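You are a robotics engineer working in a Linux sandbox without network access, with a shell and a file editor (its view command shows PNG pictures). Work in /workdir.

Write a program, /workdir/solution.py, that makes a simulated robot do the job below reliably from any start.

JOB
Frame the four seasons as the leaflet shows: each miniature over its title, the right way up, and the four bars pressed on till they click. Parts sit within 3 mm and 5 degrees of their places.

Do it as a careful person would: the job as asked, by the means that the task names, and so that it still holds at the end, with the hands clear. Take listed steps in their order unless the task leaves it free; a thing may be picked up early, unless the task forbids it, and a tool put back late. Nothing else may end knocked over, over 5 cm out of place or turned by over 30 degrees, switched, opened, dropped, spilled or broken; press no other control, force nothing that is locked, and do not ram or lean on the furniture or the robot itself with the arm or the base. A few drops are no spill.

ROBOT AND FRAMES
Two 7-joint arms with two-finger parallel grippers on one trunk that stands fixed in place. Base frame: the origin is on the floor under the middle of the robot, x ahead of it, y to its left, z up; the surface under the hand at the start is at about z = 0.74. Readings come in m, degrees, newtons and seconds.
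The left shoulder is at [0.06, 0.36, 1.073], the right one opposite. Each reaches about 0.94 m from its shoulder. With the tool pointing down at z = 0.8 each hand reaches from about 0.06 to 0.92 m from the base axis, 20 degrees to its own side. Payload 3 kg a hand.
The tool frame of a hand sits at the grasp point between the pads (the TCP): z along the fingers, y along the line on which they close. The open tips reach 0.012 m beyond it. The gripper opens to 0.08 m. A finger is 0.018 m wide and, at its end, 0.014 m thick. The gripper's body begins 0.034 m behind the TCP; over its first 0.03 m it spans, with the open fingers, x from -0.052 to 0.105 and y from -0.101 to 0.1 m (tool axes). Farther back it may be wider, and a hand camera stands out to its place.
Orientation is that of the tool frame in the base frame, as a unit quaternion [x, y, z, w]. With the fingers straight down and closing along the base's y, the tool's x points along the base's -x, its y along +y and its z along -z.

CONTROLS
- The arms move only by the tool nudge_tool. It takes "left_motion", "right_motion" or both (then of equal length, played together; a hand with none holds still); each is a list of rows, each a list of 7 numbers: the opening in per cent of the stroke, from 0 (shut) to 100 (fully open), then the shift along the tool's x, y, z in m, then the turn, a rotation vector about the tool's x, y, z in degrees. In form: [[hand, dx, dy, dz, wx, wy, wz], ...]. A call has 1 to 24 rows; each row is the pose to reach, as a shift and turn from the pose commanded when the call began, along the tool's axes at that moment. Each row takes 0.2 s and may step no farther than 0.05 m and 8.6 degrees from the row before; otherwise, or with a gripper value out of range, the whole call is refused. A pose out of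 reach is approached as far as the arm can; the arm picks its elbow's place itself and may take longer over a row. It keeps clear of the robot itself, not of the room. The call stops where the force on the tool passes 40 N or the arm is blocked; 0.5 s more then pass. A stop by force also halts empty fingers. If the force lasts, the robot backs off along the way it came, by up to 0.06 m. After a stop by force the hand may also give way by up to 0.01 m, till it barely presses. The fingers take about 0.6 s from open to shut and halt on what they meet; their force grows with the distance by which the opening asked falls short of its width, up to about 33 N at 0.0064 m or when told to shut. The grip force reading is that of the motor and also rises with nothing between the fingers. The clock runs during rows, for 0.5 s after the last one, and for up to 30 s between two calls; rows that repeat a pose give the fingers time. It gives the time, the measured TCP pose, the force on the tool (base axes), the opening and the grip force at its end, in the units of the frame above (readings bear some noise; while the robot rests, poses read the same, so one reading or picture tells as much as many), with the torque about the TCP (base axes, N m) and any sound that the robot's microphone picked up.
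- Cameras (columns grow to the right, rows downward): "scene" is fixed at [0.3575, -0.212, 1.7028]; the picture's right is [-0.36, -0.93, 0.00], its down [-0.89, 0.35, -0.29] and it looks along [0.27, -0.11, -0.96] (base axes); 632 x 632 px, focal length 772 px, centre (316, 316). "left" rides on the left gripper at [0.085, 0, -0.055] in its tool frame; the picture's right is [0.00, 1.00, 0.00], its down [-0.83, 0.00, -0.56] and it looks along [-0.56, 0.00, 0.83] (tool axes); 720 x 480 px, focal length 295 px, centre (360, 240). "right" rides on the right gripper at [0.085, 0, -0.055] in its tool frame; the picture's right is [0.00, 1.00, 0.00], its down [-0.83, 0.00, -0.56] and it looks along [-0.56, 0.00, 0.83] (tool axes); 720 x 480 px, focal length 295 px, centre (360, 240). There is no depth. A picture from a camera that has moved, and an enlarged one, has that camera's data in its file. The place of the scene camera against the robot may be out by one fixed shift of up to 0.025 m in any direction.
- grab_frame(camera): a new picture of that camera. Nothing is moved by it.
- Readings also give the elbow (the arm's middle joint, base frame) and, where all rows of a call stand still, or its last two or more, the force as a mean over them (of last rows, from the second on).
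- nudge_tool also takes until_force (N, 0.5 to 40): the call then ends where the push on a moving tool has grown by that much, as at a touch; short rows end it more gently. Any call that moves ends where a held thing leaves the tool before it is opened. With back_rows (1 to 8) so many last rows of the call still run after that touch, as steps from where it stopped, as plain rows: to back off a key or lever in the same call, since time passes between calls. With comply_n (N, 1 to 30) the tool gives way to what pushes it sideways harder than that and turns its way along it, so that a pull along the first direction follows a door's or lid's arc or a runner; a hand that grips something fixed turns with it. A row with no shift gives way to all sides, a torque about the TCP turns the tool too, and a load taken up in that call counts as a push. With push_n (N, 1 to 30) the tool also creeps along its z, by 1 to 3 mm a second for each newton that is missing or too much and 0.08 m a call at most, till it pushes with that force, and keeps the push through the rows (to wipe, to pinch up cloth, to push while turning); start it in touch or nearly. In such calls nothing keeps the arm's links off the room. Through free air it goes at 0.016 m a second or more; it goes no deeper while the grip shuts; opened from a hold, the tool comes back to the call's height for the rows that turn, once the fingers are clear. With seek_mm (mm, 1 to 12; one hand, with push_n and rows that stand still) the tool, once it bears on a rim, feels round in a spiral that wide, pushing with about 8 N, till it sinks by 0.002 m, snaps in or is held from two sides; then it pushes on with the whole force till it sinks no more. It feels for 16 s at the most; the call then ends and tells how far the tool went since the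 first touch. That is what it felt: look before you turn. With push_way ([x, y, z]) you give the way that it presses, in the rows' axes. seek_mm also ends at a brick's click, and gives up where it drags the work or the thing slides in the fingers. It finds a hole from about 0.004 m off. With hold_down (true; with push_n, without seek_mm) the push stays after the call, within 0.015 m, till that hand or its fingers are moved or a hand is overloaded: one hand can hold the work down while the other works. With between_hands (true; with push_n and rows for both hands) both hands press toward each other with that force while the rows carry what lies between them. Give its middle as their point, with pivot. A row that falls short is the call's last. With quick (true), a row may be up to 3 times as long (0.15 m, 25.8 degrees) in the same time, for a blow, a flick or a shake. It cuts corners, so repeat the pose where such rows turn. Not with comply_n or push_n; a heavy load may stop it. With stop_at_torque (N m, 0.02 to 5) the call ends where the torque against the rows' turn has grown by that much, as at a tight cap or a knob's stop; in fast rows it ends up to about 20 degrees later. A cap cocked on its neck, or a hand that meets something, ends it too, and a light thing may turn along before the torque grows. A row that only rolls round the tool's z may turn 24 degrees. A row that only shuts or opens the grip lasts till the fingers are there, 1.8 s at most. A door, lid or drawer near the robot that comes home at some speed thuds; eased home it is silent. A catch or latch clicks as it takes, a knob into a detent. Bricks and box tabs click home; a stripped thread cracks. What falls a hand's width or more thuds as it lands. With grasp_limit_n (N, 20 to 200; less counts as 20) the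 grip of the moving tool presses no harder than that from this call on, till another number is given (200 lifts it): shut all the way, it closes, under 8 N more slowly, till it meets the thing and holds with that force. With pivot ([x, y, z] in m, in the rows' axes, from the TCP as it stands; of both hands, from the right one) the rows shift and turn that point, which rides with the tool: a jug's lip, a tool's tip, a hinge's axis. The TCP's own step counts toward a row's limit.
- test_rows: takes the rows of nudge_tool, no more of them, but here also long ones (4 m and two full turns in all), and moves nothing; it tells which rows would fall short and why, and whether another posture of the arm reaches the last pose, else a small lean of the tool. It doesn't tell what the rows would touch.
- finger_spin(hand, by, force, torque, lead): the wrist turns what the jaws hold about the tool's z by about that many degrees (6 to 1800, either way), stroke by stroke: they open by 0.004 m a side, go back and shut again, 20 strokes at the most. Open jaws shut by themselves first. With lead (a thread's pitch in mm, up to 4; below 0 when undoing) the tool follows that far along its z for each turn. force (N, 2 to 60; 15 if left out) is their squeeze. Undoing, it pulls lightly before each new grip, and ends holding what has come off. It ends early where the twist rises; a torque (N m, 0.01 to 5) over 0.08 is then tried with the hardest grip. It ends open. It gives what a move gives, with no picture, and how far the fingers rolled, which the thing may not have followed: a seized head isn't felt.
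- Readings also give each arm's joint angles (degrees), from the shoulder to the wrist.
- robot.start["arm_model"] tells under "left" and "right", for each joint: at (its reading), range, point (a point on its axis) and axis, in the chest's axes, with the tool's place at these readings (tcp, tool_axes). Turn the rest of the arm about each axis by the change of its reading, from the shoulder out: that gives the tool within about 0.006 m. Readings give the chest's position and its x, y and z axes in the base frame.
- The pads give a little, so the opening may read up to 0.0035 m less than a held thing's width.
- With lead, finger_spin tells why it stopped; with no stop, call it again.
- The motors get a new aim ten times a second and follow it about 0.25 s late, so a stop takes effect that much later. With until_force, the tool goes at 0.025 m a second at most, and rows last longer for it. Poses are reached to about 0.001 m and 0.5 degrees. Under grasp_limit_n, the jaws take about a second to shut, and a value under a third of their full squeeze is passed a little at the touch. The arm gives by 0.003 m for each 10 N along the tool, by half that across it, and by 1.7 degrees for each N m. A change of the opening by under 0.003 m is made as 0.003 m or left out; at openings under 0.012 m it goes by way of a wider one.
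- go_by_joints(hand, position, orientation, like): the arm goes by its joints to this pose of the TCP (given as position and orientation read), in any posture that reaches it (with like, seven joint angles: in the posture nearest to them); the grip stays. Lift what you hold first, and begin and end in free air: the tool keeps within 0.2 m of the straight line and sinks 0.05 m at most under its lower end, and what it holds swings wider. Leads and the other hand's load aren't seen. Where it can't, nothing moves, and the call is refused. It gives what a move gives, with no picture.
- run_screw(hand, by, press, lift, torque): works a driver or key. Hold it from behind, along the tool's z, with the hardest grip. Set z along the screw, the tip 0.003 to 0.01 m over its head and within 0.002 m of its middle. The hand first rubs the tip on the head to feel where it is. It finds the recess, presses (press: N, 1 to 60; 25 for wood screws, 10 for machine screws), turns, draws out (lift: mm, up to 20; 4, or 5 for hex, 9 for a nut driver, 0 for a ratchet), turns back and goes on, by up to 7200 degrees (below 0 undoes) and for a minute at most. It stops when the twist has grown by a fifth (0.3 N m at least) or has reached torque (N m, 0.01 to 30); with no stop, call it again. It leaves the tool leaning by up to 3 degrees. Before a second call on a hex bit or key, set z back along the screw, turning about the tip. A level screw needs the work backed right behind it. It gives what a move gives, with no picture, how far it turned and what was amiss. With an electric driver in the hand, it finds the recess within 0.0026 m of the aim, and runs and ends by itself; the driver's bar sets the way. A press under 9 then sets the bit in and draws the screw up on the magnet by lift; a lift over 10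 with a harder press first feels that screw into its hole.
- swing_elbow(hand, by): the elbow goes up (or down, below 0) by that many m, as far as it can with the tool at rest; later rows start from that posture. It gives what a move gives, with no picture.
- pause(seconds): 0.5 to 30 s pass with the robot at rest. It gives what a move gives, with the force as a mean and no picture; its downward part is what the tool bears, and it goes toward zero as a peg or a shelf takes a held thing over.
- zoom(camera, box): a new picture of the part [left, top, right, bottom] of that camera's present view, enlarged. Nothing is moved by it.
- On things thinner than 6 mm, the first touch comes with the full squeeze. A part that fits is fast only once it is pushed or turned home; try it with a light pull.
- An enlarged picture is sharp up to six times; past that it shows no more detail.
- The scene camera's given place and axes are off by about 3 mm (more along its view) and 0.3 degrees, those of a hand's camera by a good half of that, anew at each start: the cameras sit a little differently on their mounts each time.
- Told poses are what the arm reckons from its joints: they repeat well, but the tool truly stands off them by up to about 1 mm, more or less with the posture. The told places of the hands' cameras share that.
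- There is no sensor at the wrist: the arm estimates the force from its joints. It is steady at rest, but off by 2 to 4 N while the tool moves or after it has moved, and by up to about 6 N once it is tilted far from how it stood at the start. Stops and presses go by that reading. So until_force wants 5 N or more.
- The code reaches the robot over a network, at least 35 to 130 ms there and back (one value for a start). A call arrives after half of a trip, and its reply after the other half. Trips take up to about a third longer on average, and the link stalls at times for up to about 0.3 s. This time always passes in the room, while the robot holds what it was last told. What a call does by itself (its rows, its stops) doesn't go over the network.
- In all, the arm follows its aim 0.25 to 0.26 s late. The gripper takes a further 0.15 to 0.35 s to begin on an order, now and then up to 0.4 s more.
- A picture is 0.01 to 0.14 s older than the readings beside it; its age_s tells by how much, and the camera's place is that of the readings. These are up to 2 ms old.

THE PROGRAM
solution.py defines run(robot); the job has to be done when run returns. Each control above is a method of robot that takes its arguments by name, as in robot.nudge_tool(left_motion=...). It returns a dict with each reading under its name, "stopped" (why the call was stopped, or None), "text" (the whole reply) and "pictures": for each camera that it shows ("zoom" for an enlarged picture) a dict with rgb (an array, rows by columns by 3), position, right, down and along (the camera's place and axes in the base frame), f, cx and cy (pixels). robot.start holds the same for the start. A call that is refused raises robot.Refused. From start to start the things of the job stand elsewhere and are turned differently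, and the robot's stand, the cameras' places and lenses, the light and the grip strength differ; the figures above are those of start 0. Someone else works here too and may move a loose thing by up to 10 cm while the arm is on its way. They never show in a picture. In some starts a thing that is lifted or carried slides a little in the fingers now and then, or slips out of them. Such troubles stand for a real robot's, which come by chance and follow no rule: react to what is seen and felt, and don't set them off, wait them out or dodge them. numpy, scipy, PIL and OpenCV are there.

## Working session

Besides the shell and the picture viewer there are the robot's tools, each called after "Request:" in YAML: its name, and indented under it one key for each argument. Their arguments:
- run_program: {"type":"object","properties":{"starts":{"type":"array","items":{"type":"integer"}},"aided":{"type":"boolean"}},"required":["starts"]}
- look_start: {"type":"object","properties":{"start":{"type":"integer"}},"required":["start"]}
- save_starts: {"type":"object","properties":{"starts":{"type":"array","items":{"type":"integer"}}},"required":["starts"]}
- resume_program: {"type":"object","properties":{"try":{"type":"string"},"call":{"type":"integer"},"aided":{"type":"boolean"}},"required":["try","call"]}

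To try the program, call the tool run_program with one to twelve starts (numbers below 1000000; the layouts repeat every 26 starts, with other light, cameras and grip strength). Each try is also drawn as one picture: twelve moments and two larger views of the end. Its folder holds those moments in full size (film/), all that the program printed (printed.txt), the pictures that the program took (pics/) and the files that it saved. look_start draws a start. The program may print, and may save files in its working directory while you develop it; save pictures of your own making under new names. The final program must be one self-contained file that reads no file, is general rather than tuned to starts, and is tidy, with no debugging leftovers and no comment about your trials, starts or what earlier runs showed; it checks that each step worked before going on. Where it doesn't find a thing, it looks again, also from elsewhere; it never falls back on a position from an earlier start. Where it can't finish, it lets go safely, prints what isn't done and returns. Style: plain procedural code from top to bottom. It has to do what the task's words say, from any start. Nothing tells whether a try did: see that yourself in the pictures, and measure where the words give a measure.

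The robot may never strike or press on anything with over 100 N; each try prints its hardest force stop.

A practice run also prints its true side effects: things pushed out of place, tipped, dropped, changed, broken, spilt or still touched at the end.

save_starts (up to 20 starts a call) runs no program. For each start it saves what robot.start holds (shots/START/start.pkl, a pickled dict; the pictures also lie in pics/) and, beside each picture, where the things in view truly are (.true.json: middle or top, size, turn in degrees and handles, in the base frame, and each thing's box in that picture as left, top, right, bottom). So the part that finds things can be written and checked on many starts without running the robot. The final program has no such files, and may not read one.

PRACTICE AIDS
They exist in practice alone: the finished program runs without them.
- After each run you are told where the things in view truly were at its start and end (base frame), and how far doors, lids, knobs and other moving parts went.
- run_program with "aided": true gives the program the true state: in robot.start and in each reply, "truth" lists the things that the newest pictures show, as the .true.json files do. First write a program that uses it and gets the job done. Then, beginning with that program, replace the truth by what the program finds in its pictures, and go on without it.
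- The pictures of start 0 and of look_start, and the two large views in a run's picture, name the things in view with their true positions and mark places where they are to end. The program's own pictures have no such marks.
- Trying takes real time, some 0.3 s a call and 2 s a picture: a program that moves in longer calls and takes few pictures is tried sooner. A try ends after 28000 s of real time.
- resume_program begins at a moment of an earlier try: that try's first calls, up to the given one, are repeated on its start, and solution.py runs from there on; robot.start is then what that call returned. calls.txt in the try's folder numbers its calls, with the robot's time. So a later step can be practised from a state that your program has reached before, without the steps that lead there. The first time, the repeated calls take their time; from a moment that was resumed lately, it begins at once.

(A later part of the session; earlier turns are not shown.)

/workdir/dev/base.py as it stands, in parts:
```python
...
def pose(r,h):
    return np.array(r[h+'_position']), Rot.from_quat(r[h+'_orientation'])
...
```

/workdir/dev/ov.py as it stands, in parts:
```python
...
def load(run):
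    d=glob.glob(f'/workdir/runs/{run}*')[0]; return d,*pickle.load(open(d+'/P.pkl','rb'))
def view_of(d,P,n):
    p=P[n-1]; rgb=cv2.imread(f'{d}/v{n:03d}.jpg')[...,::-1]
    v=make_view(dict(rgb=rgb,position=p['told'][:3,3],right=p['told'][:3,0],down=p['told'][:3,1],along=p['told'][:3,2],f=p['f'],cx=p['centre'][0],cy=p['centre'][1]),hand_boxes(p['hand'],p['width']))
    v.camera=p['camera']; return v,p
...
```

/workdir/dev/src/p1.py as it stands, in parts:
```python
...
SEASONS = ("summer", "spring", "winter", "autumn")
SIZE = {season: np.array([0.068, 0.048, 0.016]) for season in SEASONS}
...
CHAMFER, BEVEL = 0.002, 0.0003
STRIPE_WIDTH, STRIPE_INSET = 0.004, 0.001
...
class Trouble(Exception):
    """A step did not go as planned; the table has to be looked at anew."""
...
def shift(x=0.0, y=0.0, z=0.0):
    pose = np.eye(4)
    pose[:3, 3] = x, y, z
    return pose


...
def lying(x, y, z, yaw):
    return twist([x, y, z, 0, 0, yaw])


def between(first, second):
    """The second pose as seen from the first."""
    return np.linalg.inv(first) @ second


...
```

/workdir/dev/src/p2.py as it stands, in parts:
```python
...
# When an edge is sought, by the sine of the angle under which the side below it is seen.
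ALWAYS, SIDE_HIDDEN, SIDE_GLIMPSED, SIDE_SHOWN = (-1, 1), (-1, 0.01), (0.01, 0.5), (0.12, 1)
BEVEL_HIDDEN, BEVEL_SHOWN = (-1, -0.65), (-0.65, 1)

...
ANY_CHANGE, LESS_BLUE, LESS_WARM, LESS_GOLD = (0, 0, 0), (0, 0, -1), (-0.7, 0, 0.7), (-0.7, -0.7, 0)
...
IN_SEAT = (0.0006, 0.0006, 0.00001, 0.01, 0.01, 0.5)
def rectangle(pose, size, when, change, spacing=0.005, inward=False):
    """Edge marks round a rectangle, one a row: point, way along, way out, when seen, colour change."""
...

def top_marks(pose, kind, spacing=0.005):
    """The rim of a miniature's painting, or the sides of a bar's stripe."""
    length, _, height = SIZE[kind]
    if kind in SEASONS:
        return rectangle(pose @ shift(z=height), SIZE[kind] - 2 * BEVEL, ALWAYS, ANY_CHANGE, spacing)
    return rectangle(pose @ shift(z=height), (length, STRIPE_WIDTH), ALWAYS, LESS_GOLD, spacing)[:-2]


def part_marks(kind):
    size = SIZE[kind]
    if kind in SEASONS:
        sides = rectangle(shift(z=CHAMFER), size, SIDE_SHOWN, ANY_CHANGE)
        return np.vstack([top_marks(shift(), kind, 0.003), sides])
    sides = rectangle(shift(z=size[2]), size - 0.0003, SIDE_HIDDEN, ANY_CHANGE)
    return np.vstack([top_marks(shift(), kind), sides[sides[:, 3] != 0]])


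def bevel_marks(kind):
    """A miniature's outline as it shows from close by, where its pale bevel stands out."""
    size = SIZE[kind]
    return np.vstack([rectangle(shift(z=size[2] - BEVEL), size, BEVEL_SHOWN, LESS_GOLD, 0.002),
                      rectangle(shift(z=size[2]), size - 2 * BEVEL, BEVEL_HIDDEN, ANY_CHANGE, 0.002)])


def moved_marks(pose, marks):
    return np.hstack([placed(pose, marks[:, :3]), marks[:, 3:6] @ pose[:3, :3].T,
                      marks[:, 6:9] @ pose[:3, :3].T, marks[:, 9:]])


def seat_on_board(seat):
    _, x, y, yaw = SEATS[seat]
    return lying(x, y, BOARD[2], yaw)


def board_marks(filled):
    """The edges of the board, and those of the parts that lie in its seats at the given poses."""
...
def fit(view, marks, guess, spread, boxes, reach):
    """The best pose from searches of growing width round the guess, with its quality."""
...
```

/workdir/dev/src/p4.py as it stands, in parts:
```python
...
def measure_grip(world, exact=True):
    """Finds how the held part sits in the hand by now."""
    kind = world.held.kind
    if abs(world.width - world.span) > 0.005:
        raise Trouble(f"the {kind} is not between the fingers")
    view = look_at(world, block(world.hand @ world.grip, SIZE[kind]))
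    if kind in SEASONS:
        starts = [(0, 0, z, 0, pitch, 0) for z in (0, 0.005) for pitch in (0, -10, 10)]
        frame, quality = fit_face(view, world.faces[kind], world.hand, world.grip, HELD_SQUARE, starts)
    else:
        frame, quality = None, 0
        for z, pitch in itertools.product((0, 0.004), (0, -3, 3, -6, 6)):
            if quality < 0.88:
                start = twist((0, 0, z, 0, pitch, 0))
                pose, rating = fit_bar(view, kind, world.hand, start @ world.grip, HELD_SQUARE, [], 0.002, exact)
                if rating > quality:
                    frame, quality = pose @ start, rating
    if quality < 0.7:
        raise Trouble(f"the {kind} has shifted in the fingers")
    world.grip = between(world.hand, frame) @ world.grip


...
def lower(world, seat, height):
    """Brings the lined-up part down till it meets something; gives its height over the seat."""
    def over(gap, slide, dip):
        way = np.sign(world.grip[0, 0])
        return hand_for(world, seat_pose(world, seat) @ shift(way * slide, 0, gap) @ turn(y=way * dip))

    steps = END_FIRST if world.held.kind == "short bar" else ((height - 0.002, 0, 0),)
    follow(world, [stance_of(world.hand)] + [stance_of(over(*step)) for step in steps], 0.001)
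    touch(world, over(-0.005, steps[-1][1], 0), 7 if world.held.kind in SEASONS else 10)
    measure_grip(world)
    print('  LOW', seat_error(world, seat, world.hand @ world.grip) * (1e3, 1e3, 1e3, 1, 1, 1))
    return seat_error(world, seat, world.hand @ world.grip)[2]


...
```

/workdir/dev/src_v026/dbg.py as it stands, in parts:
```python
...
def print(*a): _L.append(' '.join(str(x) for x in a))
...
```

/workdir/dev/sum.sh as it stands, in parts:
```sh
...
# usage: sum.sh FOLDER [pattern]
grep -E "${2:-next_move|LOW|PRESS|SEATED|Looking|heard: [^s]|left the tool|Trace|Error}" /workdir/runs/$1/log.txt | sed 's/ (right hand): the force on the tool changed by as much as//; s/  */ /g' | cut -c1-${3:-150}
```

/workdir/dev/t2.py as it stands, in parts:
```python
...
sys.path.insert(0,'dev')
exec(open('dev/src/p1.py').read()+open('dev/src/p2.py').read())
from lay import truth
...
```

Request:
run_program:
  starts: [3,14,15,16,17,18,19,20]

```text
start 3: the program ran to its end; ended at 819 s after 436 calls; force stops 0; side effects: none; picture: runs/030_start3/film.png
truly, at the start (base frame, m): frame backboard middle [0.601, -0.2, 0.752], turned 171.0 degrees; autumn miniature middle [0.624, -0.367, 0.748], turned -93.0 degrees; winter miniature middle [0.707, -0.474, 0.748], turned -39.0 degrees; spring miniature middle [0.762, -0.374, 0.748], turned 93.0 degrees; summer miniature middle [0.818, -0.468, 0.748], turned 86.0 degrees; long frame bar middle [0.8, -0.21, 0.752], turned -90.0 degrees; short frame bar middle [0.628, -0.029, 0.752], turned 90.0 degrees; long frame bar middle [0.838, -0.283, 0.752], turned -92.0 degrees; short frame bar middle [0.585, 0.031, 0.752], turned -83.0 degrees; rinsing grid middle [0.615, 0.112, 0.767], turned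 90.0 degrees; yellow rinsing cup middle [0.615, 0.195, 0.762], turned 90.0 degrees; rinsing grid middle [0.703, 0.112, 0.767], turned 90.0 degrees; blue rinsing cup middle [0.703, 0.195, 0.762], turned 90.0 degrees; rinsing grid middle [0.791, 0.112, 0.767], turned 90.0 degrees; red rinsing cup middle [0.791, 0.195, 0.762], turned 90.0 degrees; brush washer base middle [0.675, 0.35, 0.758], turned -90.0 degrees
truly, at the end (base frame, m): frame backboard middle [0.601, -0.2, 0.752], turned 170.0 degrees; autumn miniature middle [0.649, -0.175, 0.762], turned 171.0 degrees; winter miniature middle [0.564, -0.161, 0.762], turned 171.0 degrees; spring miniature middle [0.637, -0.246, 0.762], turned 170.0 degrees; summer miniature middle [0.553, -0.231, 0.762], turned 170.0 degrees; long frame bar middle [0.587, -0.287, 0.766], turned 170.0 degrees; short frame bar middle [0.5, -0.183, 0.766], turned -10.0 degrees; long frame bar middle [0.616, -0.114, 0.766], turned -10.0 degrees; short frame bar middle [0.703, -0.217, 0.766], turned 170.0 degrees; yellow rinsing cup middle [0.615, 0.195, 0.762], turned 90.0 degrees; brush washer base middle [0.675, 0.35, 0.758], turned -90.0 degrees; red ringed brush middle [0.67, 0.483, 0.761], turned -90.0 degrees; yellow ringed brush middle [0.67, 0.514, 0.761], turned -90.0 degrees
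Looking again: a move was stopped: stopped in row 4 (right hand): the held thing left the tool; the commanded pose is now the measured one.
Looking again: a move was stopped: stopped in row 7 (right hand): the held thing left the tool; the commanded pose is now the measured one.
The four seasons are framed.
END filled [0, 1, 2, 3, 4, 5, 7, 6] elbow [0.065, 66.9, 17.0] cpu 107

start 14: the program ran to its end; ended at 1172 s after 598 calls; force stops 0; side effects: none; picture: runs/030_start14/film.png
truly, at the start (base frame, m): frame backboard middle [0.621, -0.228, 0.752], turned -173.0 degrees; autumn miniature middle [0.669, -0.466, 0.748], turned 64.0 degrees; winter miniature middle [0.795, -0.474, 0.748], turned 10.0 degrees; spring miniature middle [0.799, -0.373, 0.748], turned -105.0 degrees; summer miniature middle [0.904, -0.451, 0.748], turned 65.0 degrees; long frame bar middle [0.817, -0.199, 0.752], turned -86.0 degrees; short frame bar middle [0.639, -0.055, 0.752], turned -118.0 degrees; long frame bar middle [0.879, -0.239, 0.752], turned -84.0 degrees; short frame bar middle [0.703, 0.027, 0.752], turned -94.0 degrees; rinsing grid middle [0.665, 0.112, 0.767], turned 90.0 degrees; yellow rinsing cup middle [0.665, 0.195, 0.762], turned 90.0 degrees; rinsing grid middle [0.753, 0.112, 0.767], turned 90.0 degrees; blue rinsing cup middle [0.753, 0.195, 0.762], turned 90.0 degrees; rinsing grid middle [0.841, 0.112, 0.767], turned 90.0 degrees; red rinsing cup middle [0.841, 0.195, 0.762], turned 90.0 degrees; brush washer base middle [0.725, 0.35, 0.758], turned -90.0 degrees
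truly, at the end (base frame, m): frame backboard middle [0.621, -0.228, 0.752], turned -173.0 degrees; autumn miniature middle [0.659, -0.19, 0.762], turned -173.0 degrees; winter miniature middle [0.575, -0.201, 0.762], turned -173.0 degrees; spring miniature middle [0.669, -0.262, 0.762], turned -173.0 degrees; summer miniature middle [0.583, -0.272, 0.762], turned -173.0 degrees; long frame bar middle [0.61, -0.141, 0.766], turned -173.0 degrees; short frame bar middle [0.519, -0.241, 0.766], turned -173.0 degrees; long frame bar middle [0.632, -0.316, 0.766], turned -173.0 degrees; short frame bar middle [0.774, -0.225, 0.752], turned -173.0 degrees; frame leaflet middle [1.036, -0.184, 0.873], turned -90.0 degrees; rinsing grid middle [0.753, 0.112, 0.767], turned 90.0 degrees; rinsing grid middle [0.665, 0.112, 0.767], turned 90.0 degrees; rinsing grid middle [0.841, 0.112, 0.767], turned 90.0 degrees; blue rinsing cup middle [0.753, 0.195, 0.762], turned 90.0 degrees; yellow rinsing cup middle [0.665, 0.195, 0.762], turned 90.0 degrees
Looking again: the backboard is no longer where it was.
Looking again: the backboard is no longer where it was.
Looking again: the backboard is no longer where it was.
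Looking again: the backboard is no longer where it was.
Looking again: the backboard is no longer where it was.
Looking again: the backboard is no longer where it was.
Looking again: the backboard is no longer where it was.
Not done: short bar.
END filled [0, 1, 2, 3, 5, 4, 7] elbow [0.043, 67.2, 20.0] cpu 138

start 15: the program ran to its end; ended at 689 s after 338 calls; force stops 0; side effects: none; picture: runs/030_start15/film.png
truly, at the start (base frame, m): frame backboard middle [0.569, -0.196, 0.752], turned -83.0 degrees; autumn miniature middle [0.448, -0.394, 0.748], turned 156.0 degrees; winter miniature middle [0.645, -0.374, 0.748], turned -69.0 degrees; spring miniature middle [0.627, -0.481, 0.748], turned 160.0 degrees; summer miniature middle [0.767, -0.472, 0.748], turned -164.0 degrees; long frame bar middle [0.738, -0.203, 0.752], turned -102.0 degrees; short frame bar middle [0.605, -0.042, 0.752], turned -90.0 degrees; long frame bar middle [0.804, -0.272, 0.752], turned -90.0 degrees; short frame bar middle [0.666, 0.028, 0.752], turned -76.0 degrees; rinsing grid middle [0.565, 0.112, 0.767], turned 90.0 degrees; yellow rinsing cup middle [0.565, 0.195, 0.762], turned 90.0 degrees; rinsing grid middle [0.653, 0.112, 0.767], turned 90.0 degrees; blue rinsing cup middle [0.653, 0.195, 0.762], turned 90.0 degrees; rinsing grid middle [0.741, 0.112, 0.767], turned 90.0 degrees; red rinsing cup middle [0.741, 0.195, 0.762], turned 90.0 degrees; brush washer base middle [0.625, 0.35, 0.758], turned -90.0 degrees
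truly, at the end (base frame, m): frame backboard middle [0.569, -0.196, 0.752], turned -83.0 degrees; autumn miniature middle [0.531, -0.157, 0.762], turned -83.0 degrees; winter miniature middle [0.541, -0.243, 0.762], turned -83.0 degrees; spring miniature middle [0.603, -0.149, 0.762], turned -83.0 degrees; summer miniature middle [0.612, -0.234, 0.762], turned -83.0 degrees; long frame bar middle [0.481, -0.206, 0.766], turned -83.0 degrees; short frame bar middle [0.557, -0.093, 0.766], turned -83.0 degrees; long frame bar middle [0.656, -0.185, 0.766], turned -83.0 degrees; short frame bar middle [0.581, -0.298, 0.766], turned -83.0 degrees; yellow rinsing cup middle [0.565, 0.195, 0.762], turned 90.0 degrees; brush washer base middle [0.625, 0.35, 0.758], turned -90.0 degrees; red ringed brush middle [0.62, 0.483, 0.761], turned -90.0 degrees; yellow ringed brush middle [0.62, 0.514, 0.761], turned -90.0 degrees; blue rinsing cup middle [0.653, 0.195, 0.762], turned 90.0 degrees; rinsing grid middle [0.565, 0.112, 0.767], turned 90.0 degrees
Looking again: the short bar is no longer where it was.
The four seasons are framed.
END filled [0, 1, 2, 3, 5, 4, 6, 7] elbow [0.067, 57.9, 9.0] cpu 92

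start 16: the program ran to its end; ended at 750 s after 403 calls; force stops 0; side effects: none; picture: runs/030_start16/film.png
truly, at the start (base frame, m): frame backboard middle [0.635, -0.296, 0.752], turned 13.0 degrees; autumn miniature middle [0.441, -0.397, 0.748], turned -142.0 degrees; winter miniature middle [0.569, -0.502, 0.748], turned -57.0 degrees; spring miniature middle [0.726, -0.502, 0.748], turned -108.0 degrees; summer miniature middle [0.809, -0.457, 0.748], turned 94.0 degrees; long frame bar middle [0.811, -0.221, 0.752], turned -92.0 degrees; short frame bar middle [0.673, -0.106, 0.752], turned -99.0 degrees; long frame bar middle [0.853, -0.26, 0.752], turned -90.0 degrees; short frame bar middle [0.606, -0.024, 0.752], turned -100.0 degrees; rinsing grid middle [0.615, 0.062, 0.767], turned 90.0 degrees; yellow rinsing cup middle [0.615, 0.145, 0.762], turned 90.0 degrees; rinsing grid middle [0.703, 0.062, 0.767], turned 90.0 degrees; blue rinsing cup middle [0.703, 0.145, 0.762], turned 90.0 degrees; rinsing grid middle [0.791, 0.062, 0.767], turned 90.0 degrees; red rinsing cup middle [0.791, 0.145, 0.762], turned 90.0 degrees; brush washer base middle [0.675, 0.3, 0.758], turned -90.0 degrees
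truly, at the end (base frame, m): frame backboard middle [0.635, -0.296, 0.752], turned 13.0 degrees; autumn miniature middle [0.6, -0.338, 0.762], turned 13.0 degrees; winter miniature middle [0.683, -0.319, 0.762], turned 13.0 degrees; spring miniature middle [0.585, -0.268, 0.762], turned 13.0 degrees; summer miniature middle [0.668, -0.249, 0.762], turned 13.0 degrees; long frame bar middle [0.615, -0.211, 0.766], turned -167.0 degrees; short frame bar middle [0.534, -0.319, 0.766], turned 13.0 degrees; long frame bar middle [0.654, -0.382, 0.766], turned -167.0 degrees; short frame bar middle [0.735, -0.274, 0.766], turned 13.0 degrees; red ringed brush middle [0.67, 0.433, 0.761], turned -90.0 degrees; yellow ringed brush middle [0.67, 0.464, 0.761], turned -90.0 degrees; brush washer base middle [0.675, 0.3, 0.758], turned -90.0 degrees; yellow rinsing cup middle [0.615, 0.145, 0.762], turned 90.0 degrees
Looking again: the spring is no longer where it was.
Looking again: a move was stopped: stopped in row 5 (right hand): the held thing left the tool; the commanded pose is now the measured one.
Looking again: a move was stopped: stopped in row 5 (right hand): the held thing left the tool; the commanded pose is now the measured one.
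The four seasons are framed.
END filled [0, 1, 2, 3, 4, 5, 6, 7] elbow [0.094, 66.4, 13.0] cpu 94

start 17: the program ran to its end; ended at 932 s after 472 calls; force stops 0; side effects: none; picture: runs/030_start17/film.png
truly, at the start (base frame, m): frame backboard middle [0.555, -0.202, 0.752], turned -6.0 degrees; autumn miniature middle [0.539, -0.426, 0.748], turned -127.0 degrees; winter miniature middle [0.636, -0.392, 0.748], turned 89.0 degrees; spring miniature middle [0.745, -0.48, 0.748], turned -99.0 degrees; summer miniature middle [0.734, -0.385, 0.748], turned -35.0 degrees; long frame bar middle [0.759, -0.181, 0.752], turned -99.0 degrees; short frame bar middle [0.595, -0.038, 0.752], turned -85.0 degrees; long frame bar middle [0.828, -0.187, 0.752], turned -88.0 degrees; short frame bar middle [0.617, 0.024, 0.752], turned -76.0 degrees; rinsing grid middle [0.615, 0.112, 0.767], turned 90.0 degrees; yellow rinsing cup middle [0.615, 0.195, 0.762], turned 90.0 degrees; rinsing grid middle [0.703, 0.112, 0.767], turned 90.0 degrees
truly, at the end (base frame, m): frame backboard middle [0.554, -0.202, 0.752], turned -6.0 degrees; autumn miniature middle [0.508, -0.231, 0.762], turned -7.0 degrees; winter miniature middle [0.593, -0.24, 0.762], turned -6.0 degrees; spring miniature middle [0.516, -0.159, 0.762], turned -6.0 degrees; summer miniature middle [0.602, -0.168, 0.762], turned -6.0 degrees; long frame bar middle [0.545, -0.29, 0.766], turned 174.0 degrees; short frame bar middle [0.452, -0.192, 0.766], turned -6.0 degrees; long frame bar middle [0.564, -0.115, 0.766], turned -6.0 degrees; short frame bar middle [0.699, -0.252, 0.752], turned -6.0 degrees; frame leaflet middle [0.979, -0.254, 0.873], turned -91.0 degrees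; rinsing grid middle [0.703, 0.112, 0.767], turned 90.0 degrees; rinsing grid middle [0.615, 0.112, 0.767], turned 90.0 degrees; rinsing grid middle [0.791, 0.112, 0.767], turned 90.0 degrees; yellow rinsing cup middle [0.615, 0.195, 0.762], turned 90.0 degrees; brush washer base middle [0.675, 0.35, 0.758], turned -90.0 degrees; red ringed brush middle [0.67, 0.483, 0.761], turned -90.0 degrees
Looking again: the backboard is no longer where it was.
Looking again: the backboard is no longer where it was.
Looking again: the backboard is no longer where it was.
Looking again: the backboard is not in sight.
Looking again: the backboard is not in sight.
Looking again: the backboard is no longer where it was.
Looking again: the backboard is no longer where it was.
Not done: short bar.
END filled [0, 1, 2, 3, 5, 4, 6] elbow [0.058, 67.0, 9.0] cpu 120

start 18: the program ran to its end; ended at 817 s after 417 calls; force stops 0; side effects: none; picture: runs/030_start18/film.png
truly, at the start (base frame, m): frame backboard middle [0.641, -0.215, 0.752], turned -87.0 degrees; autumn miniature middle [0.464, -0.327, 0.748], turned -76.0 degrees; winter miniature middle [0.647, -0.376, 0.748], turned -173.0 degrees; spring miniature middle [0.751, -0.41, 0.748], turned 65.0 degrees; summer miniature middle [0.835, -0.378, 0.748], turned 98.0 degrees; long frame bar middle [0.801, -0.148, 0.752], turned -84.0 degrees; short frame bar middle [0.605, -0.024, 0.752], turned -76.0 degrees; long frame bar middle [0.853, -0.21, 0.752], turned -90.0 degrees; short frame bar middle [0.629, 0.057, 0.752], turned -87.0 degrees; rinsing grid middle [0.703, 0.112, 0.767], turned 90.0 degrees; rinsing grid middle [0.615, 0.112, 0.767], turned 90.0 degrees; rinsing grid middle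 [0.791, 0.112, 0.767], turned 90.0 degrees; blue rinsing cup middle [0.703, 0.195, 0.762], turned 90.0 degrees; yellow rinsing cup middle [0.615, 0.195, 0.762], turned 90.0 degrees; red rinsing cup middle [0.791, 0.195, 0.762], turned 90.0 degrees; black thumb nut middle [0.82, 0.265, 0.748], turned 90.0 degrees
truly, at the end (base frame, m): frame backboard middle [0.641, -0.215, 0.752], turned -87.0 degrees; autumn miniature middle [0.607, -0.174, 0.762], turned -87.0 degrees; winter miniature middle [0.611, -0.26, 0.762], turned -87.0 degrees; spring miniature middle [0.678, -0.17, 0.762], turned -87.0 degrees; summer miniature middle [0.683, -0.256, 0.762], turned -87.0 degrees; long frame bar middle [0.553, -0.219, 0.766], turned -87.0 degrees; short frame bar middle [0.605, -0.024, 0.752], turned -76.0 degrees; long frame bar middle [0.769, -0.223, 0.749], turned -90.0 degrees; short frame bar middle [0.629, 0.057, 0.752], turned -87.0 degrees; yellow rinsing cup middle [0.615, 0.195, 0.762], turned 90.0 degrees; brush washer base middle [0.675, 0.35, 0.758], turned -90.0 degrees; red ringed brush middle [0.67, 0.483, 0.761], turned -90.0 degrees
Looking again: the backboard is no longer where it was.
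Looking again: the backboard is no longer where it was.
Looking again: the backboard is no longer where it was.
Looking again: no long bar is in sight.
Looking again: no long bar is in sight.
Looking again: no long bar is in sight.
Looking again: no long bar is in sight.
Not done: long bar, short bar, short bar.
END filled [0, 1, 2, 3, 5] elbow [0.059, 66.8, 11.0] cpu 115

start 19: the program ran to its end; ended at 716 s after 366 calls; force stops 0; side effects: none; picture: runs/030_start19/film.png
truly, at the start (base frame, m): frame backboard middle [0.569, -0.226, 0.752], turned -12.0 degrees; autumn miniature middle [0.475, -0.389, 0.748], turned -171.0 degrees; winter miniature middle [0.607, -0.407, 0.748], turned 73.0 degrees; spring miniature middle [0.707, -0.395, 0.748], turned -168.0 degrees; summer miniature middle [0.785, -0.38, 0.748], turned 95.0 degrees; long frame bar middle [0.758, -0.164, 0.752], turned -94.0 degrees; short frame bar middle [0.56, -0.045, 0.752], turned 99.0 degrees; long frame bar middle [0.808, -0.215, 0.752], turned -90.0 degrees; short frame bar middle [0.679, 0.037, 0.752], turned -98.0 degrees; rinsing grid middle [0.653, 0.112, 0.767], turned 90.0 degrees; rinsing grid middle [0.565, 0.112, 0.767], turned 90.0 degrees; rinsing grid middle [0.741, 0.112, 0.767], turned 90.0 degrees; blue rinsing cup middle [0.653, 0.195, 0.762], turned 90.0 degrees; yellow rinsing cup middle [0.565, 0.195, 0.762], turned 90.0 degrees; red rinsing cup middle [0.741, 0.195, 0.762], turned 90.0 degrees; black thumb nut middle [0.77, 0.265, 0.748], turned 90.0 degrees
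truly, at the end (base frame, m): frame backboard middle [0.568, -0.226, 0.752], turned -12.0 degrees; autumn miniature middle [0.519, -0.249, 0.762], turned -12.0 degrees; winter miniature middle [0.603, -0.268, 0.762], turned -12.0 degrees; spring miniature middle [0.534, -0.179, 0.762], turned -12.0 degrees; summer miniature middle [0.618, -0.198, 0.762], turned -12.0 degrees; long frame bar middle [0.55, -0.312, 0.766], turned -12.0 degrees; short frame bar middle [0.468, -0.205, 0.766], turned 168.0 degrees; long frame bar middle [0.587, -0.14, 0.766], turned 168.0 degrees; short frame bar middle [0.669, -0.248, 0.766], turned -12.0 degrees; yellow rinsing cup middle [0.565, 0.195, 0.762], turned 90.0 degrees; brush washer base middle [0.625, 0.35, 0.758], turned -90.0 degrees; red ringed brush middle [0.62, 0.483, 0.761], turned -90.0 degrees; blue rinsing cup middle [0.653, 0.195, 0.762], turned 90.0 degrees; rinsing grid middle [0.565, 0.112, 0.767], turned 90.0 degrees
Looking again: the backboard is no longer where it was.
Looking again: the backboard is no longer where it was.
The four seasons are framed.
END filled [0, 1, 2, 3, 5, 4, 6, 7] elbow [0.038, 64.3, 13.0] cpu 89

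start 20: the program ran to its end; ended at 828 s after 423 calls; force stops 0; side effects: none; picture: runs/030_start20/film.png
truly, at the start (base frame, m): frame backboard middle [0.603, -0.19, 0.752], turned -87.0 degrees; autumn miniature middle [0.553, -0.408, 0.748], turned 155.0 degrees; winter miniature middle [0.65, -0.408, 0.748], turned -115.0 degrees; spring miniature middle [0.741, -0.424, 0.748], turned -104.0 degrees; summer miniature middle [0.817, -0.427, 0.748], turned 97.0 degrees; long frame bar middle [0.762, -0.213, 0.752], turned -85.0 degrees; short frame bar middle [0.638, -0.047, 0.752], turned -88.0 degrees; long frame bar middle [0.829, -0.203, 0.752], turned -94.0 degrees; short frame bar middle [0.652, 0.014, 0.752], turned -92.0 degrees; rinsing grid middle [0.703, 0.112, 0.767], turned 90.0 degrees; rinsing grid middle [0.615, 0.112, 0.767], turned 90.0 degrees; rinsing grid middle [0.791, 0.112, 0.767], turned 90.0 degrees; blue rinsing cup middle [0.703, 0.195, 0.762], turned 90.0 degrees; yellow rinsing cup middle [0.615, 0.195, 0.762], turned 90.0 degrees; red rinsing cup middle [0.791, 0.195, 0.762], turned 90.0 degrees; black thumb nut middle [0.82, 0.265, 0.748], turned 90.0 degrees
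truly, at the end (base frame, m): frame backboard middle [0.603, -0.19, 0.752], turned -87.0 degrees; autumn miniature middle [0.568, -0.148, 0.762], turned -87.0 degrees; winter miniature middle [0.572, -0.235, 0.762], turned -87.0 degrees; spring miniature middle [0.64, -0.145, 0.762], turned -87.0 degrees; summer miniature middle [0.644, -0.23, 0.762], turned -87.0 degrees; long frame bar middle [0.515, -0.194, 0.766], turned 93.0 degrees; short frame bar middle [0.598, -0.087, 0.766], turned -87.0 degrees; long frame bar middle [0.691, -0.185, 0.766], turned 93.0 degrees; short frame bar middle [0.608, -0.293, 0.766], turned -87.0 degrees; yellow rinsing cup middle [0.615, 0.195, 0.762], turned 90.0 degrees; brush washer base middle [0.675, 0.35, 0.758], turned -90.0 degrees; red ringed brush middle [0.67, 0.483, 0.761], turned -90.0 degrees
Looking again: the long bar is no longer where it was.
Looking again: the backboard is no longer where it was.
Looking again: the backboard is no longer where it was.
The four seasons are framed.
END filled [0, 1, 2, 3, 5, 4, 6, 7] elbow [0.052, 65.4, 14.0] cpu 106
```

```bash
cd /workdir; for s in 14 17 18 19 20; do echo == $s; grep -E "fit fit_board" runs/030_start$s/log.txt | sed 's/  */ /g' | cut -c15-75 | head -4; done; grep -c "fit fit_board" runs/027*/log.txt | tr '\n' ' '; grep -vE "tuck|  grip|^@" runs/030_start18/log.txt | grep -B22 -m1 "no long bar" | cut -c1-150
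```

```text
== 14
 pic64 q=0.73 d=[ 0.07 0.04 -0.24 0.12 -0.08 0.02]
 pic80 q=0.71 d=[-0.05 -0.13 -0. -0.03 0.03 0.1 ]
 pic84 q=0.71 d=[-0.38 -0.38 0.09 -0.27 0.01 0.08]
 pic86 q=0.74 d=[-0.1 -0.1 -0.07 -0.03 -0.05 -0.05]
== 17
 pic53 q=0.69 d=[-0.15 0.53 0.12 -0.12 -0.07 -0.09]
 pic62 q=0.73 d=[ 0.22 0.03 -0.24 0.07 -0.03 -0. ]
 pic73 q=0.74 d=[ 0.42 0.71 0.75 -0.01 0.12 0.08]
 pic75 q=0.74 d=[-0.01 -0.05 0.23 -0.15 -0.04 -0.02]
== 18
 pic58 q=0.73 d=[ 0.94 0.63 0.48 -0.03 0.09 -0.01]
 pic71 q=0.66 d=[ 0.54 0.76 0.39 -0.03 0.16 0.04]
 pic77 q=0.70 d=[ 0.53 0.17 0.31 -0.21 0.11 -0.02]
 pic83 q=0.70 d=[-0.05 0.94 0.33 -0.08 0.15 -0.12]
== 19
 pic72 q=0.73 d=[-1. -0.49 0.48 0.16 -0.04 -0.01]
 pic79 q=0.67 d=[-0.41 0.06 0.46 0.25 0.07 0.07]
 pic85 q=0.70 d=[-0.36 -0.14 0.3 0.23 0.1 0.02]
 pic91 q=0.70 d=[-0.29 -0.46 0.51 0.19 0.07 0.07]
== 20
 pic59 q=0.74 d=[-0.23 0.26 0.16 -0.15 0.04 0.11]
 pic74 q=0.68 d=[-0.89 -0.47 -0.21 -0.31 0.04 -0.04]
 pic80 q=0.72 d=[-0.26 0.42 0.6 -0.09 0.15 -0.04]
 pic82 q=0.68 d=[ 0.05 -0.21 -0.17 -0.08 -0.08 0.04]
runs/027_start11/log.txt:0 runs/027_start13/log.txt:1 runs/027_start2/log.txt:2 runs/027_start3/log.txt:0 runs/027_start5/log.txt:0 runs/027_start6/log.txt:0 runs/027_start7/log.txt:0 runs/027_start9/log.txt:1 Looking again: the backboard is no longer where it was.
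  bar triangulate pic80 q=0.84 d=[-0.21  0.   -0.09  0.02  0.13 -0.01]
inspect [2.1s] long bar found True sure True propped False (0.773,-0.221,0.7402,93) tilt 0.0 pic80
survey [5.2s] board (0.641,-0.215,0.7402,-87) wall -0.532 foot 0.875 front 0.284 clutter 1658 lon(0.773,-0.221,0.7402,93) sho(0.628,0.058,0.7402,3) sh
next_move [0.0s] seat 4 long bar [180.   0.   0.] place None
  bar measure_loose pic81 q=0.92 d=[ 0.67  1.27  0.44  0.01 -0.03 -0.07]
pick [0.3s] long bar w=0.0173 stance [ 0.78 -0.25  0.78 92.87  0.19  0.32] grip [ 0.05  0.    1.42 -0.09 -0.73  0.12]
  fit fit_board pic83 q=0.70 d=[-0.05  0.94  0.33 -0.08  0.15 -0.12]
Looking again: the backboard is no longer where it was.
  bar sight_bars pic85 q=0.00 d=[-0.    1.7   0.01  0.01 -0.    0.12]
  bar triangulate pic86 q=0.86 d=[ 0.18 -0.01 -0.17  0.02  0.13 -0.01]
inspect [2.7s] long bar found True sure True propped False (0.788,-0.221,0.7402,92) tilt 0.0 pic86
survey [6.3s] board (0.641,-0.215,0.7402,-87) wall -0.532 foot 0.875 front 0.286 clutter 1676 lon(0.788,-0.221,0.7402,92) sho(0.629,0.058,0.7402,3) sh
next_move [0.0s] seat 4 long bar [180.   0.   0.] place None
  bar measure_loose pic87 q=0.93 d=[ 0.48  1.24  0.61  0.02 -0.08 -0.08]
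pick [0.5s] long bar w=0.0173 stance [ 0.79 -0.25  0.78 92.31  0.11 -0.05] grip [-0.15 -0.01  1.04 -0.11 -0.5  -0.09]
  fit fit_board pic89 q=0.71 d=[-0.05  0.68  0.23 -0.07  0.25  0.02]
  ERR [ 0.22 -0.56 17.52 -0.13 -0.22 -0.19]
  fit fit_board pic91 q=0.67 d=[ 0.36 -0.42  0.2  -0.09 -0.12 -0.08]
Looking again: the backboard is no longer where it was.
  t=736.8 row 9 (right hand): the held thing left the tool; the commanded  [] F=[-0.8, -0.1, 0.3] w=0.0
survey [3.3s] board (0.641,-0.214,0.7402,-87) wall -0.532 foot 0.875 front 0.462 clutter 2923 sho(0.630,0.059,0.7402,3) sho(0.605,-0.023,0.7402,14)
next_move TROUBLE no long bar is in sight
```

```bash
cd /workdir; python dev/ov.py 030_start18 71 91; cp dev/a.png dev/b.png; python dev/ov.py 030_start19 79 85; python -c "
import cv2,numpy as np
cv2.imwrite('/workdir/dev/a.png',np.vstack([cv2.imread('/workdir/dev/b.png'),cv2.imread('/workdir/dev/a.png')]))"
```

```text
(no output)
```

View /workdir/dev/a.png

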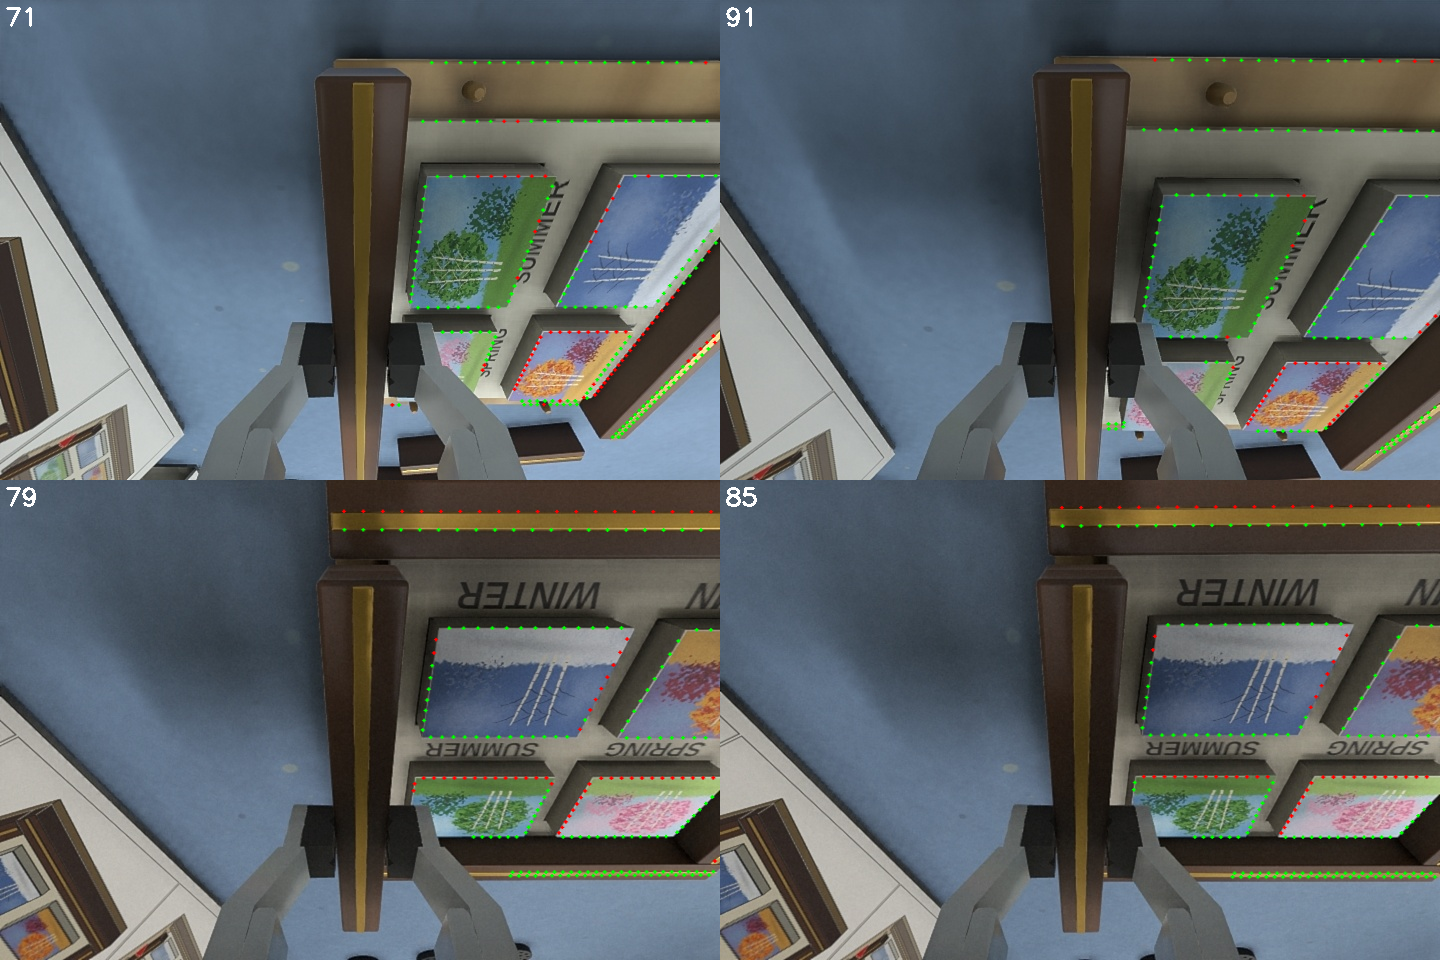

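```bash
cd /workdir; cat > dev/t22.py <<'E'
import sys; sys.argv=['x']; exec(open('/workdir/dev/ov.py').read().split("if __name__")[0])
cases=[]
for run in [f'030_start{s}' for s in (14,17,18,19,20,3)]+['027_start7','027_start13']:
    d,P,F=load(run); k=0
    fin={}
    for f in F:
        if f[1]=='fit_board':
            p=P[f[0]-1]
            if p['held'] and 'bar' in p['held']:
                k+=1
                if k%3==0: cases.append((d,P,f))
print(len(cases))
S=SIZE['summer']; _tm=top_marks
def variant(name):
    def tm(pose,kind,spacing=.005):
        if kind not in SEASONS: return _tm(pose,kind,spacing)
        top=pose@shift(z=S[2]); low=pose@shift(z=S[2]-BEVEL)
        if name=='old': return rectangle(top,S-.0002,ALWAYS,ANY_CHANGE,spacing)
        if name=='now': return rectangle(top,S-.0006,ALWAYS,ANY_CHANGE,spacing)
        if name=='a': return np.vstack([rectangle(low,S,(.01,1),LESS_GOLD,spacing),rectangle(top,S-.0006,(-1,.01),ANY_CHANGE,spacing)])
        if name=='b': return np.vstack([rectangle(low,S,(.01,1),ANY_CHANGE,spacing),rectangle(top,S-.0006,(-1,.01),ANY_CHANGE,spacing)])
        if name=='c': return np.vstack([rectangle(low,S-.0003,(.01,1),LESS_GOLD,spacing),rectangle(top,S-.0005,(-1,.01),ANY_CHANGE,spacing)])
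    return tm
finpic={}
for name in ('old','now','a','b','c'):
    top_marks=variant(name); Q=[]; W=[]; cache={}
    for d,P,f in cases:
        v,p=view_of(d,P,f[0])
        if d not in cache:
            F=pickle.load(open(d+'/P.pkl','rb'))[1]; cache[d]={}
            for g in F:
                if g[1]=='finish' and len(P[g[0]-1]['filled'])<4 and len(P[g[0]-1]['filled']) not in cache[d]:
                    s=len(P[g[0]-1]['filled']); vv,_=view_of(d,P,g[0])
                    home=fit(vv,top_marks(shift(),'summer',.003),g[4],IN_SEAT,[],.001)[0]; cache[d][s]=seat_on_board(s)@between(g[4],home)
        filled={**p['filled'],**cache[d]}
        Q.append(fit(v,board_marks(filled),f[4],(0.01,0.01,0.002,0.2,0.2,3),f[6],.004)[1])
        if name=='a': W.append(fit(v,board_marks(filled),f[4]@lying(.012,.015,0,3),(0.01,0.01,0.002,0.2,0.2,3),f[6],.004)[1])
    print(name,np.quantile(Q,[0,.1,.5,.9]),np.quantile(W,[.5,.9,1]) if W else '')
E
python dev/t22.py
```

```text
24
old [0.69 0.71 0.81 0.92] 
now [0.63 0.64 0.75 0.81] 
a [0.75 0.81 0.88 0.93] [0.2  0.29 0.38]
b [0.76 0.82 0.88 0.93] 
c [0.72 0.8  0.88 0.94] 
```

```bash
cd /workdir; python - <<'E'
p='dev/src/p2.py'; s=open(p).read()
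old=s[s.index("def top_marks("):s.index("def moved_marks(")]
new='''def top_marks(pose, kind, spacing=0.005):
    """The rim of a miniature's painting, or the sides of a bar's stripe."""
    size, top = SIZE[kind], pose @ shift(z=SIZE[kind][2])
    if kind in SEASONS:
        return np.vstack([rectangle(top, size - 2 * BEVEL, SIDE_HIDDEN, ANY_CHANGE, spacing),
                          rectangle(top @ shift(z=-BEVEL), size, SIDE_SEEN, ANY_CHANGE, spacing)])
    return rectangle(top, (size[0], STRIPE_WIDTH), ALWAYS, LESS_GOLD, spacing)[:-2]


def part_marks(kind):
    size = SIZE[kind]
    if kind in SEASONS:
        sides = rectangle(shift(z=CHAMFER), size, SIDE_SHOWN, ANY_CHANGE)
        return np.vstack([top_marks(shift(), kind, 0.003), sides])
    sides = rectangle(shift(z=size[2]), size - 0.0003, SIDE_HIDDEN, ANY_CHANGE)
    return np.vstack([top_marks(shift(), kind), sides[sides[:, 3] != 0]])


def bevel_marks(kind):
    """A miniature's outline as it shows from close by, where its pale bevel stands out from the table."""
    size = SIZE[kind]
    return np.vstack([rectangle(shift(z=size[2] - BEVEL), size, BEVEL_SHOWN, LESS_GOLD, 0.002),
                      rectangle(shift(z=size[2]), size - 2 * BEVEL, BEVEL_HIDDEN, ANY_CHANGE, 0.002)])


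'''
s=s.replace(old,new)
s=s.replace("""ALWAYS, SIDE_HIDDEN, SIDE_GLIMPSED, SIDE_SHOWN = (-1, 1), (-1, 0.01), (0.01, 0.5), (0.12, 1)
""","""ALWAYS, SIDE_HIDDEN, SIDE_SEEN = (-1, 1), (-1, 0.01), (0.01, 1)
SIDE_GLIMPSED, SIDE_SHOWN = (0.01, 0.5), (0.12, 1)
""")
open(p,'w').write(s)
p='dev/src/p4.py'; s=open(p).read()
s=s.replace('''    if quality < 0.7:
        raise Trouble("the backboard is no longer''','''    if quality < 0.55:
        raise Trouble("the backboard is no longer''')
open(p,'w').write(s)
E
for f in runs/02[17]_start* runs/030_start*; do awk -v r=${f#runs/} '/^next_move/{m=$5" "$6" "$NF; ph="pick"} /^pick \[/{ph="carry"} /ERR/{ph="lineup"} /left the tool/&&/t=/{print r, m, ph, $1, $2, $3}' $f/log.txt; done; grep -h "^survey" runs/030_start{3,16}/log.txt | wc -l; grep -h "^inspect" runs/030_start{3,16}/log.txt | cut -c1-120; for s in 3 14 15 16 17 18 19 20; do grep LOW runs/030_start$s/log.txt | tr -d '[]' | awk '{printf "%.1f ", $4}'; echo; done
```

```text
021_start2 summer [-90. (0.501,-0.424,0.7403,21) pick t=71.1 row 7
021_start2 winter [0. None carry t=256.6 row 12
021_start3 summer [180. (0.541,-0.402,0.7404,85) carry t=199.2 row 6
021_start3 winter [-24. (0.728,-0.404,0.7404,-39) carry t=606.9 row 8
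027_start13 long bar (0.799,-0.194,0.7404,-88) pick t=350.6 row 4
027_start13 long bar (0.822,-0.224,0.7404,-90) pick t=449.9 row 4
027_start7 winter [-90. (0.724,-0.450,0.7399,144) carry t=253.3 row 7
027_start9 long bar None pick t=611.4 row 6
030_start16 spring [180. None carry t=170.7 row 5
030_start16 autumn [180. None pick t=358.9 row 5
030_start17 long bar (0.799,-0.194,0.7400,-87) pick t=428.8 row 3
030_start18 summer [-90. None carry t=73.9 row 5
030_start18 spring [180. None pick t=228.8 row 5
030_start18 long bar None lineup t=736.8 row 9
030_start3 long bar None carry t=440.8 row 4
030_start3 long bar None carry t=601.1 row 7
30
inspect [2.4s] long bar found True sure True propped False (0.800,-0.216,0.7405,-89) tilt 0.0 pic68
inspect [2.6s] long bar found True sure True propped False (0.839,-0.283,0.7405,-92) tilt 0.0 pic69
inspect [2.7s] long bar found True sure True propped False (0.787,-0.270,0.7405,77) tilt 0.0 pic86
inspect [0.2s] spring found True sure True propped False (0.752,-0.422,0.7404,-108) tilt 0.0 pic20
inspect [0.2s] spring found True sure True propped False (0.765,-0.426,0.7404,-107) tilt 0.0 pic24
inspect [0.2s] autumn found True sure True propped False (0.440,-0.398,0.7404,-142) tilt 0.0 pic49
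2.6 0.6 2.4 3.1 3.0 3.3 2.0 0.4 0.2 0.7 0.6 0.1 
0.8 0.2 3.4 -0.7 0.8 -0.8 0.5 0.5 
0.1 -0.2 0.4 0.1 0.1 0.5 0.8 0.9 
0.5 0.2 -0.5 0.4 -0.9 1.2 -0.3 0.1 
0.8 0.3 2.8 -1.1 1.1 0.5 1.0 0.2 
0.0 0.2 -0.8 0.2 0.3 
0.7 -0.0 -0.7 0.3 0.0 -0.2 0.2 0.1 
0.7 0.2 -0.1 0.3 -0.0 -0.7 0.2 0.6 
```

```bash
cd /workdir; grep -B2 -A3 "t=350.6" runs/027_start13/log.txt | cut -c1-170; grep -E "^calib|LOW|ERR|SEATED|^pick|t=" runs/030_start3/log.txt | sed 's/  */ /g; s/(right hand): the force on the tool changed by as much as//' | head -44 | cut -c1-130
```

```text
next_move [0.5s] seat 5 long bar [180.   0. -15.] place (0.799,-0.194,0.7404,-88)
  bar measure_loose pic49 q=0.88 d=[-4.48  0.43 -1.73 -0.15 -0.01 -0.01]
  t=350.6 row 4 (right hand): the held thing left the tool; the commanded  [] F=[0.5, 1.9, 1.4] w=0.0178
  grip long bar pic50 edge q=0.84 w=0.0172 d=[ 0.06 -0.12 -1.66 -0.03 -0.    0.17]
pick [0.8s] long bar w=0.0172 stance [  0.83  -0.07   0.78  91.86   0.02 -15.02] grip [ 0.06 -0.12 -1.66 -0.03 -0.    0.17]
  grip long bar pic51 edge q=1.00 w=0.0172 d=[ 0.    0.02  0.   -0.07 -0.37 -0.1 ]
calibrate [1.4s] mount [-2. 0.31 2.74 0.05 -0.03 0.11] table 0.7405
pick [0.7s] summer w=0.0474 stance [ 0.82 -0.45 0.77 110.52 32.42 0.04] grip [11.66 0.11 7.63 -0.41 -0.09 0.68]
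 t=98.9 row 8  [] F=[-1.0, -0.7, 0.1] w=0.0474
pick [0.6s] summer w=0.047 stance [ 0.53 -0.4 0.77 86.21 0.31 -0.3 ] grip [ 0.6 -0.16 -0.62 -0.31 -0.06 -0. ]
 ERR [ 0.14 -0. 21.99 0.36 -0.37 -0.24]
 ERR [ 0.48 -0.01 0.38 0.11 -0.26 0.13]
 t=154.8 row 5  [] F=[-1.2, 0.8, 0.2] w=0.047
 LOW [-0.2 -0.36 2.64 -0.03 0.15 0.11]
 ERR [-0.07 0.54 0.23 0.04 0.21 0.17]
 t=161.7 row 7  [] F=[-0.6, 0.4, 0.8] w=0.047
 LOW [ 0. -0.03 0.63 -0.19 -0.11 -0.17]
SEATED [-0.43 -0.27 0.49 -0.03 0.42 -0.23]
pick [0.6s] spring w=0.047 stance [ 0.76 -0.37 0.77 92.97 -0.11 -0.1 ] grip [-0.11 -0.12 -0.36 -0.22 0.02 0.07]
 ERR [-0.43 0.2 22.04 -0.06 -0.18 0.11]
 ERR [ 0.39 0.22 -0.2 -0.07 -0.25 0.07]
 t=221.8 row 6  [] F=[-1.2, 0.7, -0.6] w=0.047
 LOW [ 0.24 0.46 2.38 0.13 0.16 -0.4 ]
SEATED [ 0.06 0.22 0.24 0.19 0.05 -0.26]
pick [0.6s] winter w=0.047 stance [ 0.7 -0.47 0.77 -63.2 -16.22 0.18] grip [-4.78 -0.2 1.83 0.16 0.37 -0.45]
pick [0.5s] winter w=0.047 stance [ 0.72 -0.4 0.77 -39.06 0.13 -0.01] grip [-1.55 -0.25 0.03 -0.06 -0.54 -0.06]
 ERR [ 0.11 0.26 22.13 0.06 -0.07 0.14]
 ERR [ 0.73 -0.55 -0.32 0. -0.34 0.15]
 t=327.6 row 6  [] F=[0.1, -0.1, 0.6] w=0.047
 LOW [-0.8 -0.06 3.09 -0.07 0.12 -0.34]
 ERR [ 0.04 -0.16 -0.1 0. -0.35 0.13]
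 t=333.9 row 6  [] F=[-0.5, 0.4, -0.6] w=0.047
 LOW [-0.24 0.1 3.01 -0.06 0.29 -0.03]
 ERR [ 0.72 -0.08 -0.14 0.06 -0.28 -0.01]
 t=340.1 row 5  [] F=[-0.3, 0.9, 0.9] w=0.047
 LOW [ 0.2 0.4 3.26 0.06 -0.24 -0.03]
 ERR [-0.95 0.08 -0.52 -0.06 0.51 -0.24]
 t=346.9 row 7  [] F=[-3.0, -0.8, -1.1] w=0.047
 LOW [ 0.85 -0.57 1.97 0.08 0.09 -0.27]
SEATED [ 0.55 -0.15 -0.23 -0.04 0.03 0.52]
pick [0.5s] autumn w=0.047 stance [ 0.62 -0.37 0.77 -93.13 -0.31 0.15] grip [ 0.07 -0.13 -0.02 0.09 0.3 0.02]
 ERR [-0.57 -0.39 21.97 0.24 -0.34 -0.21]
 ERR [ 0.11 -0.03 0.38 0.14 -0.03 0.22]
 t=403.6 row 8  [] F=[-1.5, -0.4, 0.1] w=0.047
 LOW [ 0.02 -0.17 0.4 -0.05 -0.24 0.18]
SEATED [-0.06 0.09 0.04 0.12 -0.15 0.09]
pick [0.3s] long bar w=0.017 stance [ 0.8 -0.24 0.78 90.09 0.34 0.05] grip [ 0.3 -0.1 0.59 0.39 -0. 0.12]
 t=440.8 row 4 (right hand): the held thing left the tool; the commanded [] F=[-1.5, -0.7, -1.1] w=0.0
pick [0.3s] long bar w=0.017 stance [ 0.8 -0.25 0.78 91.24 0.11 0.07] grip [-0.4 -0.1 0.7 0.35 0.18 -0.16]
 ERR [-0.77 -0.33 14.48 -0.1 0.18 0.3 ]
```

```bash
cd /workdir; sed -i 's/    touch(world, over(-0.005, steps\[-1\]\[1\], 0), 7 if world.held.kind in SEASONS else 10)/    touch(world, over(-0.005, steps[-1][1], 0), 11)/' dev/src/p4.py; grep -n "^@.*survey" runs/030_start18/log.txt | tail -9 | tr '\n' ' '; grep -n "^@.*survey" runs/026_start5/log.txt | tr '\n' ' '; python - <<'E'
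import cv2,numpy as np
a=[cv2.imread(f'/workdir/runs/{r}/v{n:03d}.jpg') for r,n in (('030_start18',93),('026_start5',13),('030_start18',94),('026_start5',35))]
cv2.imwrite('/workdir/dev/a.png',np.vstack([np.hstack(a[:2]),np.hstack(a[2:])]))
E
```

```text
142:@261 survey 152:@283 survey 164:@308 survey 178:@344 survey 196:@382 survey 200:@389 survey 204:@396 survey 211:@406 survey 215:@414 survey 1:@187 survey 13:@214 survey 29:@250 survey 39:@272 survey 51:@310 survey 60:@330 survey 69:@352 survey 89:@394 survey 93:@401 survey 97:@408 survey 102:@415 survey 107:@422 survey 111:@429 survey 115:@436 survey 119:@443 survey 123:@450 survey 
```

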